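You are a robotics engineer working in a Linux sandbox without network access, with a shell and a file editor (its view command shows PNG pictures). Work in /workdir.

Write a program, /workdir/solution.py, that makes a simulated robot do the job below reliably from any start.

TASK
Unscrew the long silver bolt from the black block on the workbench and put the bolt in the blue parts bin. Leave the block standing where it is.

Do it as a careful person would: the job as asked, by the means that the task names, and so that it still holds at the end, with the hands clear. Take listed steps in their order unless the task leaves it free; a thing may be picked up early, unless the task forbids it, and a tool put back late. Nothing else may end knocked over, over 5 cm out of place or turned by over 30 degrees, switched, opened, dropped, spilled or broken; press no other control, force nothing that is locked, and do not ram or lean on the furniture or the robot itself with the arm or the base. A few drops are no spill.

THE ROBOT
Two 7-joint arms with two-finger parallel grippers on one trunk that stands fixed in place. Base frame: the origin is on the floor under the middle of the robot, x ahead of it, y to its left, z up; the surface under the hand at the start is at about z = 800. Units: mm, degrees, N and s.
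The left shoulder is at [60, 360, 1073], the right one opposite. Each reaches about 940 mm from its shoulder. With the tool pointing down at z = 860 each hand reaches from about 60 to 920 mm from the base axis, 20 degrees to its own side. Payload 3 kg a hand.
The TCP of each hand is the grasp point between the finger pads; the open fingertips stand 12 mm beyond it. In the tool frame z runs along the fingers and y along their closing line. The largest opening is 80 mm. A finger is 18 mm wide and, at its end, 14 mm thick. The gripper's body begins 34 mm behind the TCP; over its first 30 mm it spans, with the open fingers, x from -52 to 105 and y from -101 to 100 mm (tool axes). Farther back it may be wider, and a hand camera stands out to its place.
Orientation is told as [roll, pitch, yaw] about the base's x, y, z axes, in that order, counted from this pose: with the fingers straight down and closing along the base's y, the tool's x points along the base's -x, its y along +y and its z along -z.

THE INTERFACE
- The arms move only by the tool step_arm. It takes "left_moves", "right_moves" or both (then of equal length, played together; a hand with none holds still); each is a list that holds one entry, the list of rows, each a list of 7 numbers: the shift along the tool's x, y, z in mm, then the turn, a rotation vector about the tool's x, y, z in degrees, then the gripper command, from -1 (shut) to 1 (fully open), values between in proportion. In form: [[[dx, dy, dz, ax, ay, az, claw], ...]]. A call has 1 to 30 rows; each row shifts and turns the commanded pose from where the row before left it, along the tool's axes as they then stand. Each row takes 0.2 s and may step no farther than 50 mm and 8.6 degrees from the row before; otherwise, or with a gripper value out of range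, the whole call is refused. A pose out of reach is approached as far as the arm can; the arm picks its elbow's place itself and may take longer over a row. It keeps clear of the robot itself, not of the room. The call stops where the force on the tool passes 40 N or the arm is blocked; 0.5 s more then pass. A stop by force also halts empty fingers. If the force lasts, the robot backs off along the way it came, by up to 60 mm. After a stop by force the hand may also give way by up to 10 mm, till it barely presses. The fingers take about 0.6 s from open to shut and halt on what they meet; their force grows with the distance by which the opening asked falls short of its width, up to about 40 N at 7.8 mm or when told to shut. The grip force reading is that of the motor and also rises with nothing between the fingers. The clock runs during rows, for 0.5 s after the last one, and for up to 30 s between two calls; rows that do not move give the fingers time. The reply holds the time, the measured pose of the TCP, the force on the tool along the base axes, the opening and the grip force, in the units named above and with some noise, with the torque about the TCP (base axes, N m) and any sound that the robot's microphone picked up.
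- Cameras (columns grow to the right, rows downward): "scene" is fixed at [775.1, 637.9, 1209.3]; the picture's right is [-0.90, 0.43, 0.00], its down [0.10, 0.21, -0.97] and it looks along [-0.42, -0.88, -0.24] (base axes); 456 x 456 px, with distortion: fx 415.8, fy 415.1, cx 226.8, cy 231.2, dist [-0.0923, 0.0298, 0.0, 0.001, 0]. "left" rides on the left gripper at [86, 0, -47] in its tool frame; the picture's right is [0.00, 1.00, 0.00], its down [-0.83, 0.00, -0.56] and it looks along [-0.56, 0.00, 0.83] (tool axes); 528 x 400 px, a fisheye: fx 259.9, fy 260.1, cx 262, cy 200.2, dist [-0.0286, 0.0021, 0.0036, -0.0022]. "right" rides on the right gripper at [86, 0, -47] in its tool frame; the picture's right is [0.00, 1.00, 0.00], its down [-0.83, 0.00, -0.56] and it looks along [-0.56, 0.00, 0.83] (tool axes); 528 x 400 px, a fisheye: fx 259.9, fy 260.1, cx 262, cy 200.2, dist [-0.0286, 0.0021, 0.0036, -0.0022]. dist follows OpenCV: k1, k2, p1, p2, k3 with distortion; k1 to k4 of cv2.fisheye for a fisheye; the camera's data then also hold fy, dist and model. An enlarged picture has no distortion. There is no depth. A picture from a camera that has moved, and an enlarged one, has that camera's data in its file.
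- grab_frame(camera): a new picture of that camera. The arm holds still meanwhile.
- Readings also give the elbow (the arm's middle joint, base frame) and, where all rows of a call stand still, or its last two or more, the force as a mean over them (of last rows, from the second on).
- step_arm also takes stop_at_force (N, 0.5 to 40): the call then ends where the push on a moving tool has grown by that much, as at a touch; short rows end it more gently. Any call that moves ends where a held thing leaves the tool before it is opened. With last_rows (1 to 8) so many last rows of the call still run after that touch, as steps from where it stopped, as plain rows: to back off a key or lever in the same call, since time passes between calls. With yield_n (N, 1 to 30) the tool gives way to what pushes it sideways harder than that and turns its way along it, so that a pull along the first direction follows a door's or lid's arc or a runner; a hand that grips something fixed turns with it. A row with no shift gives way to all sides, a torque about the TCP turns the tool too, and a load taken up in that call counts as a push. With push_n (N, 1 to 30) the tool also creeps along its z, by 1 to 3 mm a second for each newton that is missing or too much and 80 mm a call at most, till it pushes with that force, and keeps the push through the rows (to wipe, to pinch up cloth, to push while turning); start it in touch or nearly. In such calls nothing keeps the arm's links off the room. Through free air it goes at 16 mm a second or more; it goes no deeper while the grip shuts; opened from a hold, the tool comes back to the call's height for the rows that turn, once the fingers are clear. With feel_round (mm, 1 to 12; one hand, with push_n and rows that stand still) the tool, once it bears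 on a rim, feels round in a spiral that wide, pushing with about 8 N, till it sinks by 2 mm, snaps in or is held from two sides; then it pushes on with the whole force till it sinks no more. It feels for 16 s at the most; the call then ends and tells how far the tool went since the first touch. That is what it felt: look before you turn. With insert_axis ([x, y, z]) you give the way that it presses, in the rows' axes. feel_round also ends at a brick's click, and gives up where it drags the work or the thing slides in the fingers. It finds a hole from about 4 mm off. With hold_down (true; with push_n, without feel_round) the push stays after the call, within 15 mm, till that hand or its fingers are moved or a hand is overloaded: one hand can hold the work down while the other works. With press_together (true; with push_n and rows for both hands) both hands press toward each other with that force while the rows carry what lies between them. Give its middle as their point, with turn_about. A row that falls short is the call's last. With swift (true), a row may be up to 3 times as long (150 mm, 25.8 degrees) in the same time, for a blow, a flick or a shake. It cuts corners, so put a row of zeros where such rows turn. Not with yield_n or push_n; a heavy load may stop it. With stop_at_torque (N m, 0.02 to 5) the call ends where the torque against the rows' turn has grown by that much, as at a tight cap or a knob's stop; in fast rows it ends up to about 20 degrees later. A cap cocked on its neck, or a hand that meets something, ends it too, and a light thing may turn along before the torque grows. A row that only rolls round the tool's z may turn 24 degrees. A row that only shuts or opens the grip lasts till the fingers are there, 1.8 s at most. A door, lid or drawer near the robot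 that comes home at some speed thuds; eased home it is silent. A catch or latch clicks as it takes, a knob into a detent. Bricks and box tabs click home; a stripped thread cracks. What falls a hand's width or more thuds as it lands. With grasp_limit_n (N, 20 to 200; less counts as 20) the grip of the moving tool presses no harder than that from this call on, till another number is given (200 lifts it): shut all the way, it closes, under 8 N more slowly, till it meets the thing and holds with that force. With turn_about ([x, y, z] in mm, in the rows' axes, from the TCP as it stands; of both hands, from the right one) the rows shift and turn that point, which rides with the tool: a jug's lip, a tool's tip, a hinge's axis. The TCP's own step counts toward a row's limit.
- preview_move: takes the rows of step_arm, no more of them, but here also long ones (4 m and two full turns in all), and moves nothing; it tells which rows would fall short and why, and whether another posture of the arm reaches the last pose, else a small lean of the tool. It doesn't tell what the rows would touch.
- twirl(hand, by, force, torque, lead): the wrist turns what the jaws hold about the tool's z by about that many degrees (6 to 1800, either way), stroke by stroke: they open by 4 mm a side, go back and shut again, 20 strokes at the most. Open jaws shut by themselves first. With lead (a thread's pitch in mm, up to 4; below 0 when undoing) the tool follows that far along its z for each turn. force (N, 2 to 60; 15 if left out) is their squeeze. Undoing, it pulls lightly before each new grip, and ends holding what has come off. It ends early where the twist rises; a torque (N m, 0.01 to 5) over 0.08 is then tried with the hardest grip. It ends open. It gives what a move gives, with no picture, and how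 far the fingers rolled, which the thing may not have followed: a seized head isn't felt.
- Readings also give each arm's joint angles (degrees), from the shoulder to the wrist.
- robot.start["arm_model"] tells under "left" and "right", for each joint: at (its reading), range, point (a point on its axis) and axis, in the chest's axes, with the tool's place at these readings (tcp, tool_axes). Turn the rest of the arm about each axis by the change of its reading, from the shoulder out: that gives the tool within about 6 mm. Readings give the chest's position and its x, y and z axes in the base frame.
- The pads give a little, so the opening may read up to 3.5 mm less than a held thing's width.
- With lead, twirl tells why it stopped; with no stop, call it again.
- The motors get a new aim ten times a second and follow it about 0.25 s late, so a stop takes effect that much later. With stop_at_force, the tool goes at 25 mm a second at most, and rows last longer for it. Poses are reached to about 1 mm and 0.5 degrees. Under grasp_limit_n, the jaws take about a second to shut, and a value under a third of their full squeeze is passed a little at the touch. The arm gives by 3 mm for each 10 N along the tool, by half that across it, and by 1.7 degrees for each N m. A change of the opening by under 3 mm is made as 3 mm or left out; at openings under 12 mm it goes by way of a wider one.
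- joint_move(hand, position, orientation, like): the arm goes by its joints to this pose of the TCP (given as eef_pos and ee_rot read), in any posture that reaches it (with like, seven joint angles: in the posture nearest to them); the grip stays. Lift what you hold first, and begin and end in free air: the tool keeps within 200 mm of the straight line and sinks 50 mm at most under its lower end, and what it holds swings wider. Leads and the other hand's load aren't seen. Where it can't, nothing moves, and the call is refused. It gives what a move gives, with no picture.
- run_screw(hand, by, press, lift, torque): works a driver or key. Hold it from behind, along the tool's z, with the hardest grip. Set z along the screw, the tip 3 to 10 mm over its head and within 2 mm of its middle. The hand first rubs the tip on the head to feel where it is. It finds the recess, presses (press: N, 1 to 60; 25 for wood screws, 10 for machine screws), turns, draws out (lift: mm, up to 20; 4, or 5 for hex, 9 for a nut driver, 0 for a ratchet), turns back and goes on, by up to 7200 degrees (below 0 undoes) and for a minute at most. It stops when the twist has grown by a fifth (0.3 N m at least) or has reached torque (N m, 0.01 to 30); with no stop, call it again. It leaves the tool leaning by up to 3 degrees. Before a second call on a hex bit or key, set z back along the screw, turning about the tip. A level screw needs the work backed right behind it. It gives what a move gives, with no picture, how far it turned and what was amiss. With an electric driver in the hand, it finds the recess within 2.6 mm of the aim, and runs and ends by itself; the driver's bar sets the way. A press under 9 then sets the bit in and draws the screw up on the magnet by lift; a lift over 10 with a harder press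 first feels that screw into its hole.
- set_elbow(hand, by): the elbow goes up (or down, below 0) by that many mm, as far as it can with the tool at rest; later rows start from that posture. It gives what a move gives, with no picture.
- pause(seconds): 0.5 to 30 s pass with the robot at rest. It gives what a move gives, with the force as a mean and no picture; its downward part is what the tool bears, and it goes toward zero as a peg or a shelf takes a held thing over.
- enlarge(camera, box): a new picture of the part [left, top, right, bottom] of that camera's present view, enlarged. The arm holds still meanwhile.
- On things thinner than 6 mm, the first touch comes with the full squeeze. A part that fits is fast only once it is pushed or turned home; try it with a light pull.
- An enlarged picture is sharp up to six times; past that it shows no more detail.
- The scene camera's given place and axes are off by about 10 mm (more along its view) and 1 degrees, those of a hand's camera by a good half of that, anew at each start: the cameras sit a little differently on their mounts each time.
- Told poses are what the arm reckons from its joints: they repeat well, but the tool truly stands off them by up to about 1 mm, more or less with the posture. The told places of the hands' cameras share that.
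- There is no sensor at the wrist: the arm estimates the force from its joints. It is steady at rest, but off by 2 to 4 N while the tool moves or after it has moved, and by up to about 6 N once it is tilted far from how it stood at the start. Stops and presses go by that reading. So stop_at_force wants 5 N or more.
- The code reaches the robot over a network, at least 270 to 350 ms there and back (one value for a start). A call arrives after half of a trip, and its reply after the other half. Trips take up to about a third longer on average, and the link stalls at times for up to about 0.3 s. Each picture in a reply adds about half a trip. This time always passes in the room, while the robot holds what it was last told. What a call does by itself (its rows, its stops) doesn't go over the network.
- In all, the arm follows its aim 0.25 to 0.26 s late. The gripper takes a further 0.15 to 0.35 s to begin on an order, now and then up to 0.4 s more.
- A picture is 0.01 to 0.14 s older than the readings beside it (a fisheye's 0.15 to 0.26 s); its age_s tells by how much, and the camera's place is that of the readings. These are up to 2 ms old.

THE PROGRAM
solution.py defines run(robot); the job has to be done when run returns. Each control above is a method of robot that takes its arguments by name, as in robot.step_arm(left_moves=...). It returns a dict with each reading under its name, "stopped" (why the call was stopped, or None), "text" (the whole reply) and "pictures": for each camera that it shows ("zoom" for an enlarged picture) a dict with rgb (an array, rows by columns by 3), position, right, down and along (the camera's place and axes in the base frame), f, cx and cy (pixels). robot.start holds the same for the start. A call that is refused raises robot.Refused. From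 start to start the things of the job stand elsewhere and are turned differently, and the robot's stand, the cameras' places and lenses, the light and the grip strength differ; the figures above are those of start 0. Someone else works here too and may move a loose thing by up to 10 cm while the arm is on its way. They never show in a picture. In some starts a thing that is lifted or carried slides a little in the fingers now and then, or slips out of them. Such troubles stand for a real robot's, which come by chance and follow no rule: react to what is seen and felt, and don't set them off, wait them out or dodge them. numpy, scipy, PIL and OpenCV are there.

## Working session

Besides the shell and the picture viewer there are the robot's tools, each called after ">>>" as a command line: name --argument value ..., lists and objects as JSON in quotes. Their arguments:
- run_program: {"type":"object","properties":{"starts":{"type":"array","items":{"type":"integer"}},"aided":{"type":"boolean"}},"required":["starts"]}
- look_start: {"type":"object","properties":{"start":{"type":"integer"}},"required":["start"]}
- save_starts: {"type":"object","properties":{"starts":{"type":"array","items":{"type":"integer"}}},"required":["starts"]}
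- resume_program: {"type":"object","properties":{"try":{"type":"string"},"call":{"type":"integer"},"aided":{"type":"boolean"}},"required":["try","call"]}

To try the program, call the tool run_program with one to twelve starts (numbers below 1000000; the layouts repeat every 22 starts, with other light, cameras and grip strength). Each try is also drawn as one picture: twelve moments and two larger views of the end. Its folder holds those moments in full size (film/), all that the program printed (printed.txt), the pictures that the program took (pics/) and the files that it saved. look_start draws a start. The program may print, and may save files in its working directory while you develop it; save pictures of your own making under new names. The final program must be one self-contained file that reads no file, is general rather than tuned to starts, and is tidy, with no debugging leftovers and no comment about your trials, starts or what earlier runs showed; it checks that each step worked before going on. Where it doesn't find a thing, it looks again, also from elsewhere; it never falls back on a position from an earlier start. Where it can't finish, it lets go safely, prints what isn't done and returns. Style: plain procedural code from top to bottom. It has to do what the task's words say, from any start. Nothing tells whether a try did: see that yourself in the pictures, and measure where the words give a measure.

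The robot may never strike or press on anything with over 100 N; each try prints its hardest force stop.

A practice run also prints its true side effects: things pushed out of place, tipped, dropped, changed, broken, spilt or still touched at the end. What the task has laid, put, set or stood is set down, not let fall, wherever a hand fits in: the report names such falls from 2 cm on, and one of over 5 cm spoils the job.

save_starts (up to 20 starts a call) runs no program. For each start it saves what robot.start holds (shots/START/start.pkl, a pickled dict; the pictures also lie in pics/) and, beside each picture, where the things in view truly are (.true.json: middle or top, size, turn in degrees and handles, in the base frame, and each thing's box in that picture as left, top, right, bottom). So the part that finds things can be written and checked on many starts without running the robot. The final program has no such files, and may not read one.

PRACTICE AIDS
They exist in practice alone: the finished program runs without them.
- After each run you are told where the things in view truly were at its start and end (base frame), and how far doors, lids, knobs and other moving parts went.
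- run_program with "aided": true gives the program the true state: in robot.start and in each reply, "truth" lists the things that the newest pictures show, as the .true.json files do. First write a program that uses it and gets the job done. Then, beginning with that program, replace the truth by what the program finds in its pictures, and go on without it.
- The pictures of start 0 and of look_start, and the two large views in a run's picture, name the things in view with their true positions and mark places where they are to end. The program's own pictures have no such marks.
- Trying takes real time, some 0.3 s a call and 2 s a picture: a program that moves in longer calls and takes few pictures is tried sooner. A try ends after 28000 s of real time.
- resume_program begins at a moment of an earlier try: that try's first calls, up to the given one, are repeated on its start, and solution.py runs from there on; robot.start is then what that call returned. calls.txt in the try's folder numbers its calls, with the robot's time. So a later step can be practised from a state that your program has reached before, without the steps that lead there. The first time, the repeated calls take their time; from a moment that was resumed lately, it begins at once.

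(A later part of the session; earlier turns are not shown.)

>>> run_program --starts '[4003,4004,4005,4006,4007,4008,4009,4010,4011,4012,4013,4014]'

```text
start 4003: the program ran to its end; ended at 347 s after 130 calls; force stops 0; side effects: none; picture: runs/035_start4003/film.png
truly, at the start (base frame, mm): long bolt middle [463.0, 32.0, 880.0], turned -90.0 degrees; parts bin middle [558.0, -202.0, 838.0], turned 179.0 degrees; vise release button middle [816.0, 77.0, 848.0], slid to -0.0 (shut 0.0, open 6.0); vise jaw middle [864.0, 146.0, 833.0], slid to 61.6 (shut 0.0, open 97.0); test block middle [470.0, 50.0, 834.0], turned -90.0 degrees; dowel pin middle [522.0, -529.0, 831.0], turned -90.0 degrees; vise handle middle [864.0, -36.0, 847.0], turned to 0.0 degrees (shut 0.0, open 360.0); dowel pin middle [522.0, -557.0, 831.0], turned -90.0 degrees
truly, at the end (base frame, mm): long bolt middle [549.0, -206.0, 807.0], turned -7.0 degrees; parts bin middle [558.0, -202.0, 838.0], turned 179.0 degrees; test block middle [471.0, 50.0, 834.0], turned -89.0 degrees; vise handle middle [864.0, -36.0, 847.0], turned to 0.0 degrees (shut 0.0, open 360.0); dowel pin middle [522.0, -529.0, 831.0], turned -90.0 degrees; vise release button middle [816.0, 77.0, 848.0], slid to -0.0 (shut 0.0, open 6.0); parts bin middle [664.0, -540.0, 838.0], turned -90.0 degrees; dowel pin middle [522.0, -557.0, 831.0], turned -90.0 degrees; dowel pin middle [522.0, -585.0, 831.0], turned -90.0 degrees
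truly, parts that move: vise release button slides from 0 (shut) to 6 (open) mm: -0 at the start, -0 to -0 on the way, -0 at the end; vise jaw slides from 0 (shut) to 97 (open) mm: 61.6 at the start, 61.6 to 61.6 on the way, 61.6 at the end; vise handle turns from 0 (shut) to 360 (open) degrees: 0 at the start, 0 to 0 on the way, 0 at the end

start 4004: the program ran to its end; ended at 338 s after 132 calls; force stops 0; side effects: none; picture: runs/035_start4004/film.png
truly, at the start (base frame, mm): long bolt middle [462.0, 82.0, 880.0], turned -90.0 degrees; parts bin middle [654.0, -296.0, 838.0], turned 27.0 degrees; vise release button middle [815.0, 127.0, 848.0], slid to -0.0 (shut 0.0, open 6.0); test block middle [470.0, 100.0, 834.0], turned -90.0 degrees; dowel pin middle [522.0, -479.0, 831.0], turned -90.0 degrees; dowel pin middle [522.0, -507.0, 831.0], turned -90.0 degrees; vise jaw middle [864.0, 196.0, 833.0], slid to 61.6 (shut 0.0, open 97.0); vise handle middle [864.0, 14.0, 847.0], turned to 0.0 degrees (shut 0.0, open 360.0); dowel pin middle [522.0, -535.0, 831.0], turned -90.0 degrees; parts bin middle [664.0, -490.0, 838.0], turned -90.0 degrees; pin rack middle [522.0, -535.0, 811.0], turned -90.0 degrees; medium bolt middle [652.0, -476.0, 807.0], turned -8.0 degrees
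truly, at the end (base frame, mm): long bolt middle [655.0, -300.0, 807.0], turned 118.0 degrees; parts bin middle [654.0, -296.0, 838.0], turned 27.0 degrees; parts bin middle [664.0, -490.0, 838.0], turned -90.0 degrees; short bolt middle [671.0, -480.0, 814.0], turned -139.0 degrees; short bolt middle [675.0, -478.0, 807.0], turned -123.0 degrees; medium bolt middle [652.0, -476.0, 807.0], turned -8.0 degrees; medium bolt middle [683.0, -484.0, 807.0], turned -124.0 degrees; short bolt middle [694.0, -497.0, 807.0], turned 131.0 degrees; medium bolt middle [714.0, -502.0, 807.0], turned -179.0 degrees; medium bolt middle [691.0, -513.0, 810.0], turned 48.0 degrees; dowel pin middle [522.0, -479.0, 831.0], turned -90.0 degrees; dowel pin middle [522.0, -507.0, 831.0], turned -90.0 degrees; hex nut middle [870.0, -508.0, 816.0], turned -90.0 degrees; dowel pin middle [522.0, -535.0, 831.0], turned -90.0 degrees; pin rack middle [522.0, -535.0, 811.0], turned -90.0 degrees; vise handle middle [864.0, 14.0, 847.0], turned to 0.0 degrees (shut 0.0, open 360.0)
truly, parts that move: vise release button slides from 0 (shut) to 6 (open) mm: -0 at the start, -0 to -0 on the way, -0 at the end; vise jaw slides from 0 (shut) to 97 (open) mm: 61.6 at the start, 61.6 to 61.6 on the way, 61.6 at the end; vise handle turns from 0 (shut) to 360 (open) degrees: 0 at the start, 0 to 0 on the way, 0 at the end; silver housing bushing slides from 0 (shut) to 12 (open) mm: 0 at the start, 0 to 0 on the way, 0 at the end

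start 4005: the program ran to its end; ended at 344 s after 133 calls; force stops 0; side effects: none; picture: runs/035_start4005/film.png
truly, at the start (base frame, mm): long bolt middle [512.0, 82.0, 880.0], turned -90.0 degrees; parts bin middle [708.0, -212.0, 838.0], turned -116.0 degrees; test block middle [520.0, 100.0, 834.0], turned -90.0 degrees; vise release button middle [865.0, 127.0, 848.0], slid to -0.0 (shut 0.0, open 6.0); vise jaw middle [914.0, 196.0, 833.0], slid to 61.6 (shut 0.0, open 97.0); dowel pin middle [572.0, -479.0, 831.0], turned -90.0 degrees; dowel pin middle [572.0, -507.0, 831.0], turned -90.0 degrees; vise handle middle [914.0, 14.0, 847.0], turned to 0.0 degrees (shut 0.0, open 360.0); dowel pin middle [572.0, -535.0, 831.0], turned -90.0 degrees; pin rack middle [572.0, -535.0, 811.0], turned -90.0 degrees; parts bin middle [714.0, -490.0, 838.0], turned -90.0 degrees; medium bolt middle [702.0, -476.0, 807.0], turned -8.0 degrees
truly, at the end (base frame, mm): long bolt middle [719.0, -182.0, 807.0], turned -122.0 degrees; parts bin middle [708.0, -212.0, 838.0], turned -116.0 degrees; vise handle middle [914.0, 14.0, 847.0], turned to 0.0 degrees (shut 0.0, open 360.0); medium bolt middle [733.0, -458.0, 807.0], turned -112.0 degrees; short bolt middle [721.0, -480.0, 814.0], turned -139.0 degrees; parts bin middle [714.0, -490.0, 838.0], turned -90.0 degrees; vise release button middle [865.0, 127.0, 848.0], slid to -0.0 (shut 0.0, open 6.0); short bolt middle [725.0, -478.0, 807.0], turned -123.0 degrees; medium bolt middle [702.0, -476.0, 807.0], turned -8.0 degrees; medium bolt middle [733.0, -484.0, 807.0], turned -124.0 degrees; test block middle [521.0, 100.0, 834.0], turned -89.0 degrees; dowel pin middle [572.0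, -479.0, 831.0], turned -90.0 degrees; dowel pin middle [572.0, -507.0, 831.0], turned -90.0 degrees
truly, parts that move: vise release button slides from 0 (shut) to 6 (open) mm: -0 at the start, -0 to -0 on the way, -0 at the end; vise jaw slides from 0 (shut) to 97 (open) mm: 61.6 at the start, 61.6 to 61.6 on the way, 61.6 at the end; vise handle turns from 0 (shut) to 360 (open) degrees: 0 at the start, 0 to 0 on the way, 0 at the end

start 4006: the program ran to its end; ended at 347 s after 131 calls; force stops 0; side effects: none; picture: runs/035_start4006/film.png
truly, at the start (base frame, mm): long bolt middle [462.0, 132.0, 880.0], turned -90.0 degrees; parts bin middle [587.0, -221.0, 838.0], turned -66.0 degrees; dowel pin middle [522.0, -429.0, 831.0], turned -90.0 degrees; dowel pin middle [522.0, -457.0, 831.0], turned -90.0 degrees; parts bin middle [664.0, -440.0, 838.0], turned -90.0 degrees; short bolt middle [671.0, -430.0, 814.0], turned -139.0 degrees; medium bolt middle [652.0, -426.0, 807.0], turned -8.0 degrees; dowel pin middle [522.0, -485.0, 831.0], turned -90.0 degrees; short bolt middle [675.0, -428.0, 807.0], turned -123.0 degrees; medium bolt middle [683.0, -434.0, 807.0], turned -124.0 degrees; pin rack middle [522.0, -485.0, 811.0], turned -90.0 degrees; short bolt middle [694.0, -447.0, 807.0], turned 131.0 degrees; medium bolt middle [691.0, -463.0, 810.0], turned 48.0 degrees; medium bolt middle [714.0, -452.0, 807.0], turned -179.0 degrees; test block middle [470.0, 150.0, 834.0], turned -90.0 degrees; parts bin middle [664.0, -560.0, 838.0], turned -90.0 degrees
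truly, at the end (base frame, mm): long bolt middle [594.0, -246.0, 807.0], turned -59.0 degrees; parts bin middle [587.0, -221.0, 838.0], turned -65.0 degrees; dowel pin middle [522.0, -429.0, 831.0], turned -90.0 degrees; dowel pin middle [522.0, -457.0, 831.0], turned -90.0 degrees; parts bin middle [664.0, -440.0, 838.0], turned -90.0 degrees; dowel pin middle [522.0, -485.0, 831.0], turned -90.0 degrees; pin rack middle [522.0, -485.0, 811.0], turned -90.0 degrees; test block middle [471.0, 150.0, 834.0], turned -91.0 degrees; vise handle middle [864.0, 64.0, 847.0], turned to 0.0 degrees (shut 0.0, open 360.0); parts bin middle [664.0, -560.0, 838.0], turned -90.0 degrees
truly, parts that move: vise release button slides from 0 (shut) to 6 (open) mm: -0 at the start, -0 to -0 on the way, -0 at the end; vise handle turns from 0 (shut) to 360 (open) degrees: 0 at the start, 0 to 0 on the way, 0 at the end; vise jaw slides from 0 (shut) to 97 (open) mm: 61.6 at the start, 61.6 to 61.6 on the way, 61.6 at the end; silver housing bushing slides from 0 (shut) to 12 (open) mm: 0 at the start, 0 to 0 on the way, 0 at the end

start 4007: the program ran to its end; ended at 331 s after 129 calls; force stops 0; side effects: none; picture: runs/035_start4007/film.png
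truly, at the start (base frame, mm): long bolt middle [463.0, 82.0, 880.0], turned -90.0 degrees; parts bin middle [379.0, -33.0, 838.0], turned 24.0 degrees; test block middle [470.0, 100.0, 834.0], turned -90.0 degrees; vise handle middle [864.0, 14.0, 847.0], turned to 0.0 degrees (shut 0.0, open 360.0)
truly, at the end (base frame, mm): long bolt middle [355.0, -68.0, 807.0], turned -153.0 degrees; parts bin middle [379.0, -33.0, 838.0], turned 24.0 degrees; test block middle [471.0, 100.0, 834.0], turned -90.0 degrees; dowel pin middle [522.0, -479.0, 831.0], turned -90.0 degrees; dowel pin middle [522.0, -507.0, 831.0], turned -90.0 degrees; dowel pin middle [522.0, -535.0, 831.0], turned -90.0 degrees; pin rack middle [522.0, -535.0, 811.0], turned -90.0 degrees; silver housing bushing middle [520.0, -680.0, 829.0], slid to 0.0 (shut 0.0, open 12.0)
truly, parts that move: vise handle turns from 0 (shut) to 360 (open) degrees: 0 at the start, 0 to 0 on the way, 0 at the end; silver housing bushing slides from 0 (shut) to 12 (open) mm: 0 at the start, 0 to 0 on the way, 0 at the end; vise release button slides from 0 (shut) to 6 (open) mm: -0 at the start, -0 to -0 on the way, -0 at the end; vise jaw slides from 0 (shut) to 97 (open) mm: 61.6 at the start, 61.6 to 61.6 on the way, 61.6 at the end

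start 4008: the program ran to its end; ended at 332 s after 128 calls; force stops 0; side effects: none; picture: runs/035_start4008/film.png
truly, at the start (base frame, mm): long bolt middle [462.0, 132.0, 880.0], turned -90.0 degrees; parts bin middle [672.0, 35.0, 838.0], turned 174.0 degrees; test block middle [470.0, 150.0, 834.0], turned -90.0 degrees; dowel pin middle [522.0, -429.0, 831.0], turned -90.0 degrees; vise release button middle [815.0, 177.0, 848.0], slid to -0.0 (shut 0.0, open 6.0); parts bin middle [664.0, -440.0, 838.0], turned -90.0 degrees; dowel pin middle [522.0, -457.0, 831.0], turned -90.0 degrees; vise jaw middle [864.0, 246.0, 833.0], slid to 61.6 (shut 0.0, open 97.0)
truly, at the end (base frame, mm): long bolt middle [692.0, 21.0, 807.0], turned -152.0 degrees; parts bin middle [672.0, 35.0, 838.0], turned 174.0 degrees; vise handle middle [864.0, 64.0, 847.0], turned to 0.0 degrees (shut 0.0, open 360.0); vise release button middle [815.0, 177.0, 848.0], slid to -0.0 (shut 0.0, open 6.0); vise jaw middle [864.0, 246.0, 833.0], slid to 61.6 (shut 0.0, open 97.0); test block middle [469.0, 150.0, 834.0], turned -88.0 degrees; dowel pin middle [522.0, -485.0, 831.0], turned -90.0 degrees; dowel pin middle [522.0, -457.0, 831.0], turned -90.0 degrees; dowel pin middle [522.0, -429.0, 831.0], turned -90.0 degrees; pin rack middle [522.0, -485.0, 811.0], turned -90.0 degrees; silver housing bushing middle [520.0, -630.0, 829.0], slid to 0.0 (shut 0.0, open 12.0); bearing housing middle [520.0, -630.0, 812.0], turned -90.0 degrees; red housing bushing middle [520.0, -695.0, 829.0], slid to 0.0 (shut 0.0, open 12.0)
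truly, parts that move: vise release button slides from 0 (shut) to 6 (open) mm: -0 at the start, -0 to -0 on the way, -0 at the end; vise jaw slides from 0 (shut) to 97 (open) mm: 61.6 at the start, 61.6 to 61.6 on the way, 61.6 at the end; silver housing bushing slides from 0 (shut) to 12 (open) mm: 0 at the start, 0 to 0 on the way, 0 at the end; red housing bushing slides from 0 (shut) to 12 (open) mm: 0 at the start, 0 to 0 on the way, 0 at the end; vise handle turns from 0 (shut) to 360 (open) degrees: 0 at the start, 0 to 0 on the way, 0 at the end

start 4009: the program ran to its end; ended at 341 s after 133 calls; force stops 0; side effects: none; picture: runs/035_start4009/film.png
truly, at the start (base frame, mm): long bolt middle [463.0, 82.0, 880.0], turned -90.0 degrees; parts bin middle [661.0, -7.0, 838.0], turned -25.0 degrees; test block middle [470.0, 100.0, 834.0], turned -90.0 degrees; vise handle middle [864.0, 14.0, 847.0], turned to 0.0 degrees (shut 0.0, open 360.0); vise release button middle [816.0, 127.0, 848.0], slid to -0.0 (shut 0.0, open 6.0); parts bin middle [664.0, -490.0, 838.0], turned -90.0 degrees
truly, at the end (base frame, mm): long bolt middle [663.0, -3.0, 807.0], turned -178.0 degrees; parts bin middle [661.0, -7.0, 838.0], turned -25.0 degrees; test block middle [470.0, 101.0, 834.0], turned -90.0 degrees; vise release button middle [816.0, 127.0, 848.0], slid to -0.0 (shut 0.0, open 6.0); vise handle middle [864.0, 14.0, 847.0], turned to 0.0 degrees (shut 0.0, open 360.0); vise jaw middle [864.0, 196.0, 833.0], slid to 61.6 (shut 0.0, open 97.0)
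truly, parts that move: vise handle turns from 0 (shut) to 360 (open) degrees: 0 at the start, 0 to 0 on the way, 0 at the end; vise release button slides from 0 (shut) to 6 (open) mm: -0 at the start, -0 to -0 on the way, -0 at the end; vise jaw slides from 0 (shut) to 97 (open) mm: 61.6 at the start, 61.6 to 61.6 on the way, 61.6 at the end

start 4010: the program ran to its end; ended at 349 s after 133 calls; force stops 0; side effects: none; picture: runs/035_start4010/film.png
truly, at the start (base frame, mm): long bolt middle [462.0, 32.0, 880.0], turned -90.0 degrees; parts bin middle [669.0, -192.0, 838.0], turned -4.0 degrees; vise release button middle [815.0, 77.0, 848.0], slid to -0.0 (shut 0.0, open 6.0); test block middle [470.0, 50.0, 834.0], turned -90.0 degrees; vise jaw middle [864.0, 146.0, 833.0], slid to 61.6 (shut 0.0, open 97.0); vise handle middle [864.0, -36.0, 847.0], turned to 0.0 degrees (shut 0.0, open 360.0); dowel pin middle [522.0, -529.0, 831.0], turned -90.0 degrees; dowel pin middle [522.0, -557.0, 831.0], turned -90.0 degrees; dowel pin middle [522.0, -585.0, 831.0], turned -90.0 degrees; parts bin middle [664.0, -540.0, 838.0], turned -90.0 degrees; pin rack middle [522.0, -585.0, 811.0], turned -90.0 degrees; medium bolt middle [652.0, -526.0, 807.0], turned -8.0 degrees; short bolt middle [671.0, -530.0, 814.0], turned -139.0 degrees
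truly, at the end (base frame, mm): long bolt middle [668.0, -196.0, 807.0], turned -95.0 degrees; parts bin middle [669.0, -192.0, 838.0], turned -4.0 degrees; vise handle middle [864.0, -36.0, 847.0], turned to 0.0 degrees (shut 0.0, open 360.0); vise release button middle [815.0, 77.0, 848.0], slid to -0.0 (shut 0.0, open 6.0); test block middle [470.0, 49.0, 834.0], turned -89.0 degrees; parts bin middle [664.0, -540.0, 838.0], turned -90.0 degrees; vise jaw middle [864.0, 146.0, 833.0], slid to 61.6 (shut 0.0, open 97.0); dowel pin middle [522.0, -529.0, 831.0], turned -90.0 degrees
truly, parts that move: vise release button slides from 0 (shut) to 6 (open) mm: -0 at the start, -0 to -0 on the way, -0 at the end; vise jaw slides from 0 (shut) to 97 (open) mm: 61.6 at the start, 61.6 to 61.6 on the way, 61.6 at the end; vise handle turns from 0 (shut) to 360 (open) degrees: 0 at the start, 0 to 0 on the way, 0 at the end

start 4011: the program ran to its end; ended at 337 s after 129 calls; force stops 0; side effects: none; picture: runs/035_start4011/film.png
truly, at the start (base frame, mm): long bolt middle [462.0, 132.0, 880.0], turned -90.0 degrees; parts bin middle [568.0, -139.0, 838.0], turned -60.0 degrees; test block middle [470.0, 150.0, 834.0], turned -90.0 degrees; parts bin middle [664.0, -440.0, 838.0], turned -90.0 degrees; medium bolt middle [643.0, -401.0, 807.0], turned -76.0 degrees; short bolt middle [671.0, -430.0, 814.0], turned -139.0 degrees; dowel pin middle [522.0, -429.0, 831.0], turned -90.0 degrees; medium bolt middle [652.0, -426.0, 807.0], turned -8.0 degrees; short bolt middle [675.0, -428.0, 807.0], turned -123.0 degrees; medium bolt middle [683.0, -434.0, 807.0], turned -124.0 degrees; short bolt middle [694.0, -447.0, 807.0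], turned 131.0 degrees; medium bolt middle [714.0, -452.0, 807.0], turned -179.0 degrees; medium bolt middle [691.0, -463.0, 810.0], turned 48.0 degrees; dowel pin middle [522.0, -457.0, 831.0], turned -90.0 degrees
truly, at the end (base frame, mm): long bolt middle [577.0, -163.0, 807.0], turned -42.0 degrees; parts bin middle [568.0, -139.0, 838.0], turned -60.0 degrees; test block middle [470.0, 151.0, 834.0], turned -91.0 degrees; dowel pin middle [522.0, -429.0, 831.0], turned -90.0 degrees; medium bolt middle [643.0, -401.0, 807.0], turned -76.0 degrees; vise handle middle [864.0, 64.0, 847.0], turned to 0.0 degrees (shut 0.0, open 360.0); dowel pin middle [522.0, -457.0, 831.0], turned -90.0 degrees; parts bin middle [664.0, -440.0, 838.0], turned -90.0 degrees; vise release button middle [815.0, 177.0, 848.0], slid to -0.0 (shut 0.0, open 6.0); dowel pin middle [522.0, -485.0, 831.0], turned -90.0 degrees
truly, parts that move: vise release button slides from 0 (shut) to 6 (open) mm: -0 at the start, -0 to -0 on the way, -0 at the end; vise handle turns from 0 (shut) to 360 (open) degrees: 0 at the start, 0 to 0 on the way, 0 at the end; vise jaw slides from 0 (shut) to 97 (open) mm: 61.6 at the start, 61.6 to 61.6 on the way, 61.6 at the end

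start 4012: the program ran to its end; ended at 339 s after 129 calls; force stops 0; side effects: none; picture: runs/035_start4012/film.png
truly, at the start (base frame, mm): long bolt middle [462.0, 32.0, 880.0], turned -90.0 degrees; parts bin middle [497.0, -237.0, 838.0], turned 51.0 degrees; test block middle [470.0, 50.0, 834.0], turned -90.0 degrees; vise release button middle [815.0, 77.0, 848.0], slid to -0.0 (shut 0.0, open 6.0); dowel pin middle [522.0, -529.0, 831.0], turned -90.0 degrees; dowel pin middle [522.0, -557.0, 831.0], turned -90.0 degrees; dowel pin middle [522.0, -585.0, 831.0], turned -90.0 degrees; vise jaw middle [864.0, 146.0, 833.0], slid to 61.6 (shut 0.0, open 97.0); pin rack middle [522.0, -585.0, 811.0], turned -90.0 degrees
truly, at the end (base frame, mm): long bolt middle [482.0, -264.0, 807.0], turned 39.0 degrees; parts bin middle [497.0, -237.0, 838.0], turned 51.0 degrees; test block middle [470.0, 51.0, 834.0], turned -91.0 degrees; dowel pin middle [522.0, -529.0, 831.0], turned -90.0 degrees; dowel pin middle [522.0, -557.0, 831.0], turned -90.0 degrees; parts bin middle [664.0, -540.0, 838.0], turned -90.0 degrees; vise handle middle [864.0, -36.0, 847.0], turned to 0.0 degrees (shut 0.0, open 360.0); dowel pin middle [522.0, -585.0, 831.0], turned -90.0 degrees
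truly, parts that move: vise release button slides from 0 (shut) to 6 (open) mm: -0 at the start, -0 to -0 on the way, -0 at the end; vise jaw slides from 0 (shut) to 97 (open) mm: 61.6 at the start, 61.6 to 61.6 on the way, 61.6 at the end; vise handle turns from 0 (shut) to 360 (open) degrees: 0 at the start, 0 to 0 on the way, 0 at the end

start 4013: the program ran to its end; ended at 349 s after 129 calls; force stops 0; side effects: none; picture: runs/035_start4013/film.png
truly, at the start (base frame, mm): long bolt middle [513.0, 82.0, 880.0], turned -90.0 degrees; parts bin middle [552.0, -96.0, 838.0], turned -7.0 degrees; test block middle [520.0, 100.0, 834.0], turned -90.0 degrees; dowel pin middle [572.0, -479.0, 831.0], turned -90.0 degrees; parts bin middle [714.0, -490.0, 838.0], turned -90.0 degrees; medium bolt middle [702.0, -477.0, 807.0], turned -8.0 degrees; dowel pin middle [572.0, -507.0, 831.0], turned -90.0 degrees; short bolt middle [743.0, -497.0, 807.0], turned 131.0 degrees; medium bolt middle [741.0, -513.0, 810.0], turned 48.0 degrees; medium bolt middle [764.0, -503.0, 807.0], turned -179.0 degrees; dowel pin middle [572.0, -535.0, 831.0], turned -90.0 degrees
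truly, at the end (base frame, mm): long bolt middle [553.0, -101.0, 807.0], turned 85.0 degrees; parts bin middle [552.0, -96.0, 838.0], turned -7.0 degrees; test block middle [520.0, 100.0, 834.0], turned -91.0 degrees; vise handle middle [914.0, 14.0, 847.0], turned to 0.0 degrees (shut 0.0, open 360.0); vise release button middle [866.0, 127.0, 848.0], slid to -0.0 (shut 0.0, open 6.0); dowel pin middle [572.0, -479.0, 831.0], turned -90.0 degrees
truly, parts that move: vise release button slides from 0 (shut) to 6 (open) mm: -0 at the start, -0 to -0 on the way, -0 at the end; vise handle turns from 0 (shut) to 360 (open) degrees: 0 at the start, 0 to 0 on the way, 0 at the end; vise jaw slides from 0 (shut) to 97 (open) mm: 61.6 at the start, 61.6 to 61.6 on the way, 61.6 at the end

start 4014: the program ran to its end; ended at 328 s after 132 calls; force stops 0; side effects: none; picture: runs/035_start4014/film.png
truly, at the start (base frame, mm): long bolt middle [513.0, 132.0, 880.0], turned -90.0 degrees; parts bin middle [430.0, -12.0, 838.0], turned -68.0 degrees; test block middle [520.0, 150.0, 834.0], turned -90.0 degrees; dowel pin middle [572.0, -429.0, 831.0], turned -90.0 degrees; parts bin middle [714.0, -440.0, 838.0], turned -90.0 degrees; dowel pin middle [572.0, -457.0, 831.0], turned -90.0 degrees; vise handle middle [914.0, 64.0, 847.0], turned to 0.0 degrees (shut 0.0, open 360.0); medium bolt middle [741.0, -463.0, 810.0], turned 48.0 degrees; medium bolt middle [764.0, -453.0, 807.0], turned -179.0 degrees; dowel pin middle [572.0, -485.0, 831.0], turned -90.0 degrees; vise release button middle [866.0, 177.0, 848.0], slid to -0.0 (shut 0.0, open 6.0); pin rack middle [572.0, -485.0, 811.0], turned -90.0 degrees
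truly, at the end (base frame, mm): long bolt middle [432.0, -20.0, 807.0], turned -35.0 degrees; parts bin middle [430.0, -12.0, 838.0], turned -68.0 degrees; test block middle [519.0, 150.0, 834.0], turned -91.0 degrees; dowel pin middle [572.0, -485.0, 831.0], turned -90.0 degrees; dowel pin middle [572.0, -457.0, 831.0], turned -90.0 degrees; dowel pin middle [572.0, -429.0, 831.0], turned -90.0 degrees; pin rack middle [572.0, -485.0, 811.0], turned -90.0 degrees; silver housing bushing middle [570.0, -630.0, 829.0], slid to 0.0 (shut 0.0, open 12.0)
truly, parts that move: vise handle turns from 0 (shut) to 360 (open) degrees: 0 at the start, 0 to 0 on the way, 0 at the end; vise release button slides from 0 (shut) to 6 (open) mm: -0 at the start, -0 to -0 on the way, -0 at the end; silver housing bushing slides from 0 (shut) to 12 (open) mm: 0 at the start, 0 to 0 on the way, 0 at the end; vise jaw slides from 0 (shut) to 97 (open) mm: 61.6 at the start, 61.6 to 61.6 on the way, 61.6 at the end
```

View /workdir/runs/035_start4007/film.png

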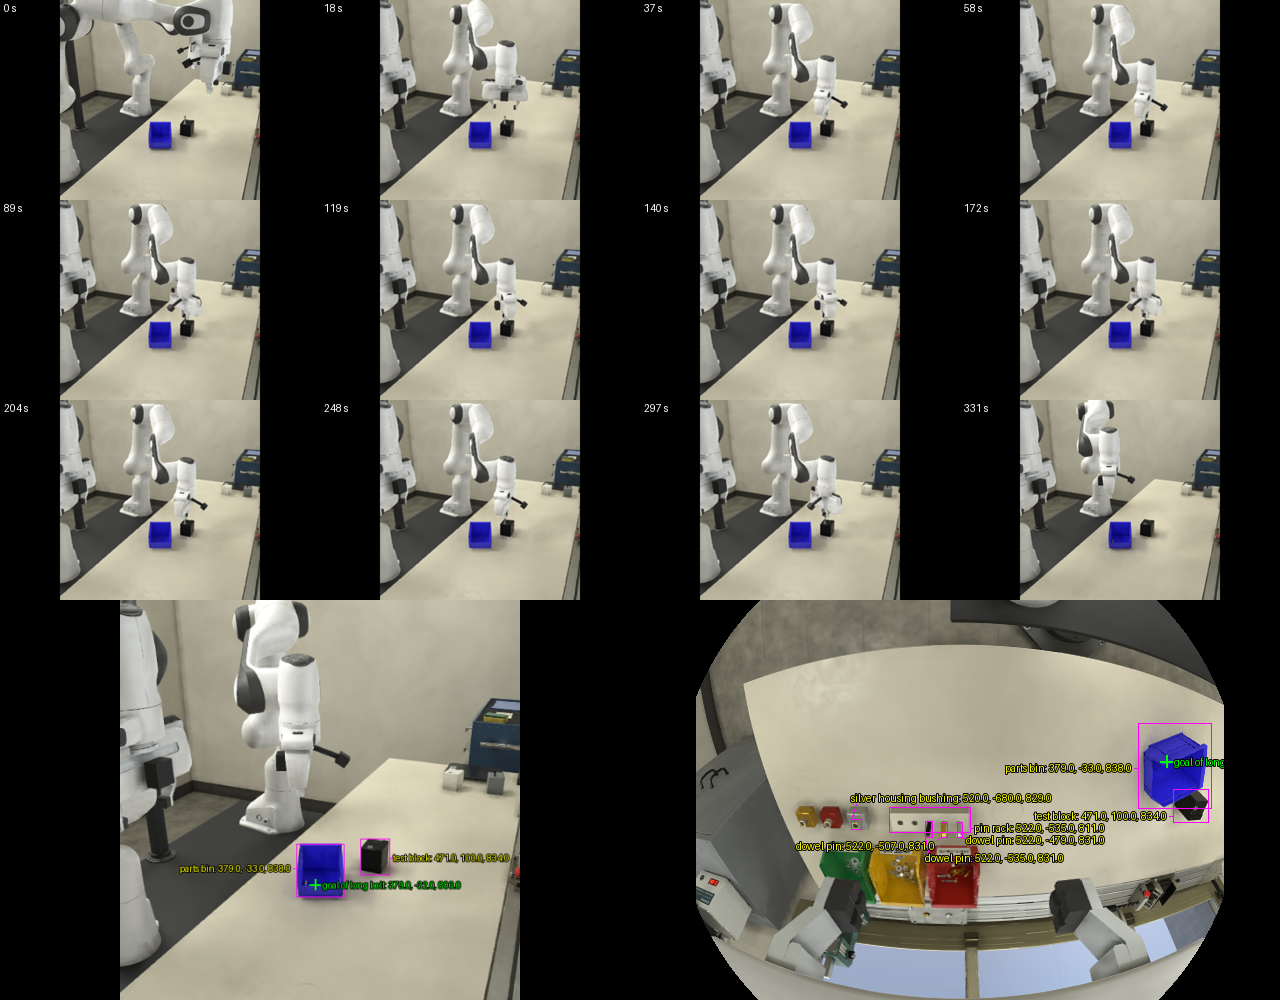

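```bash
cd /workdir && cmp solution.py runs/035_start4014/solution.py && echo "solution.py is the tested file"; cat runs/035_*/printed.txt | wc -c; for d in runs/035_*; do tail -22 $d/calls.txt | grep -c grab_frame; done | tr '\n' ' '
```

```text
solution.py is the tested file
0
6 5 6 5 5 5 6 6 5 5 5 5 
```

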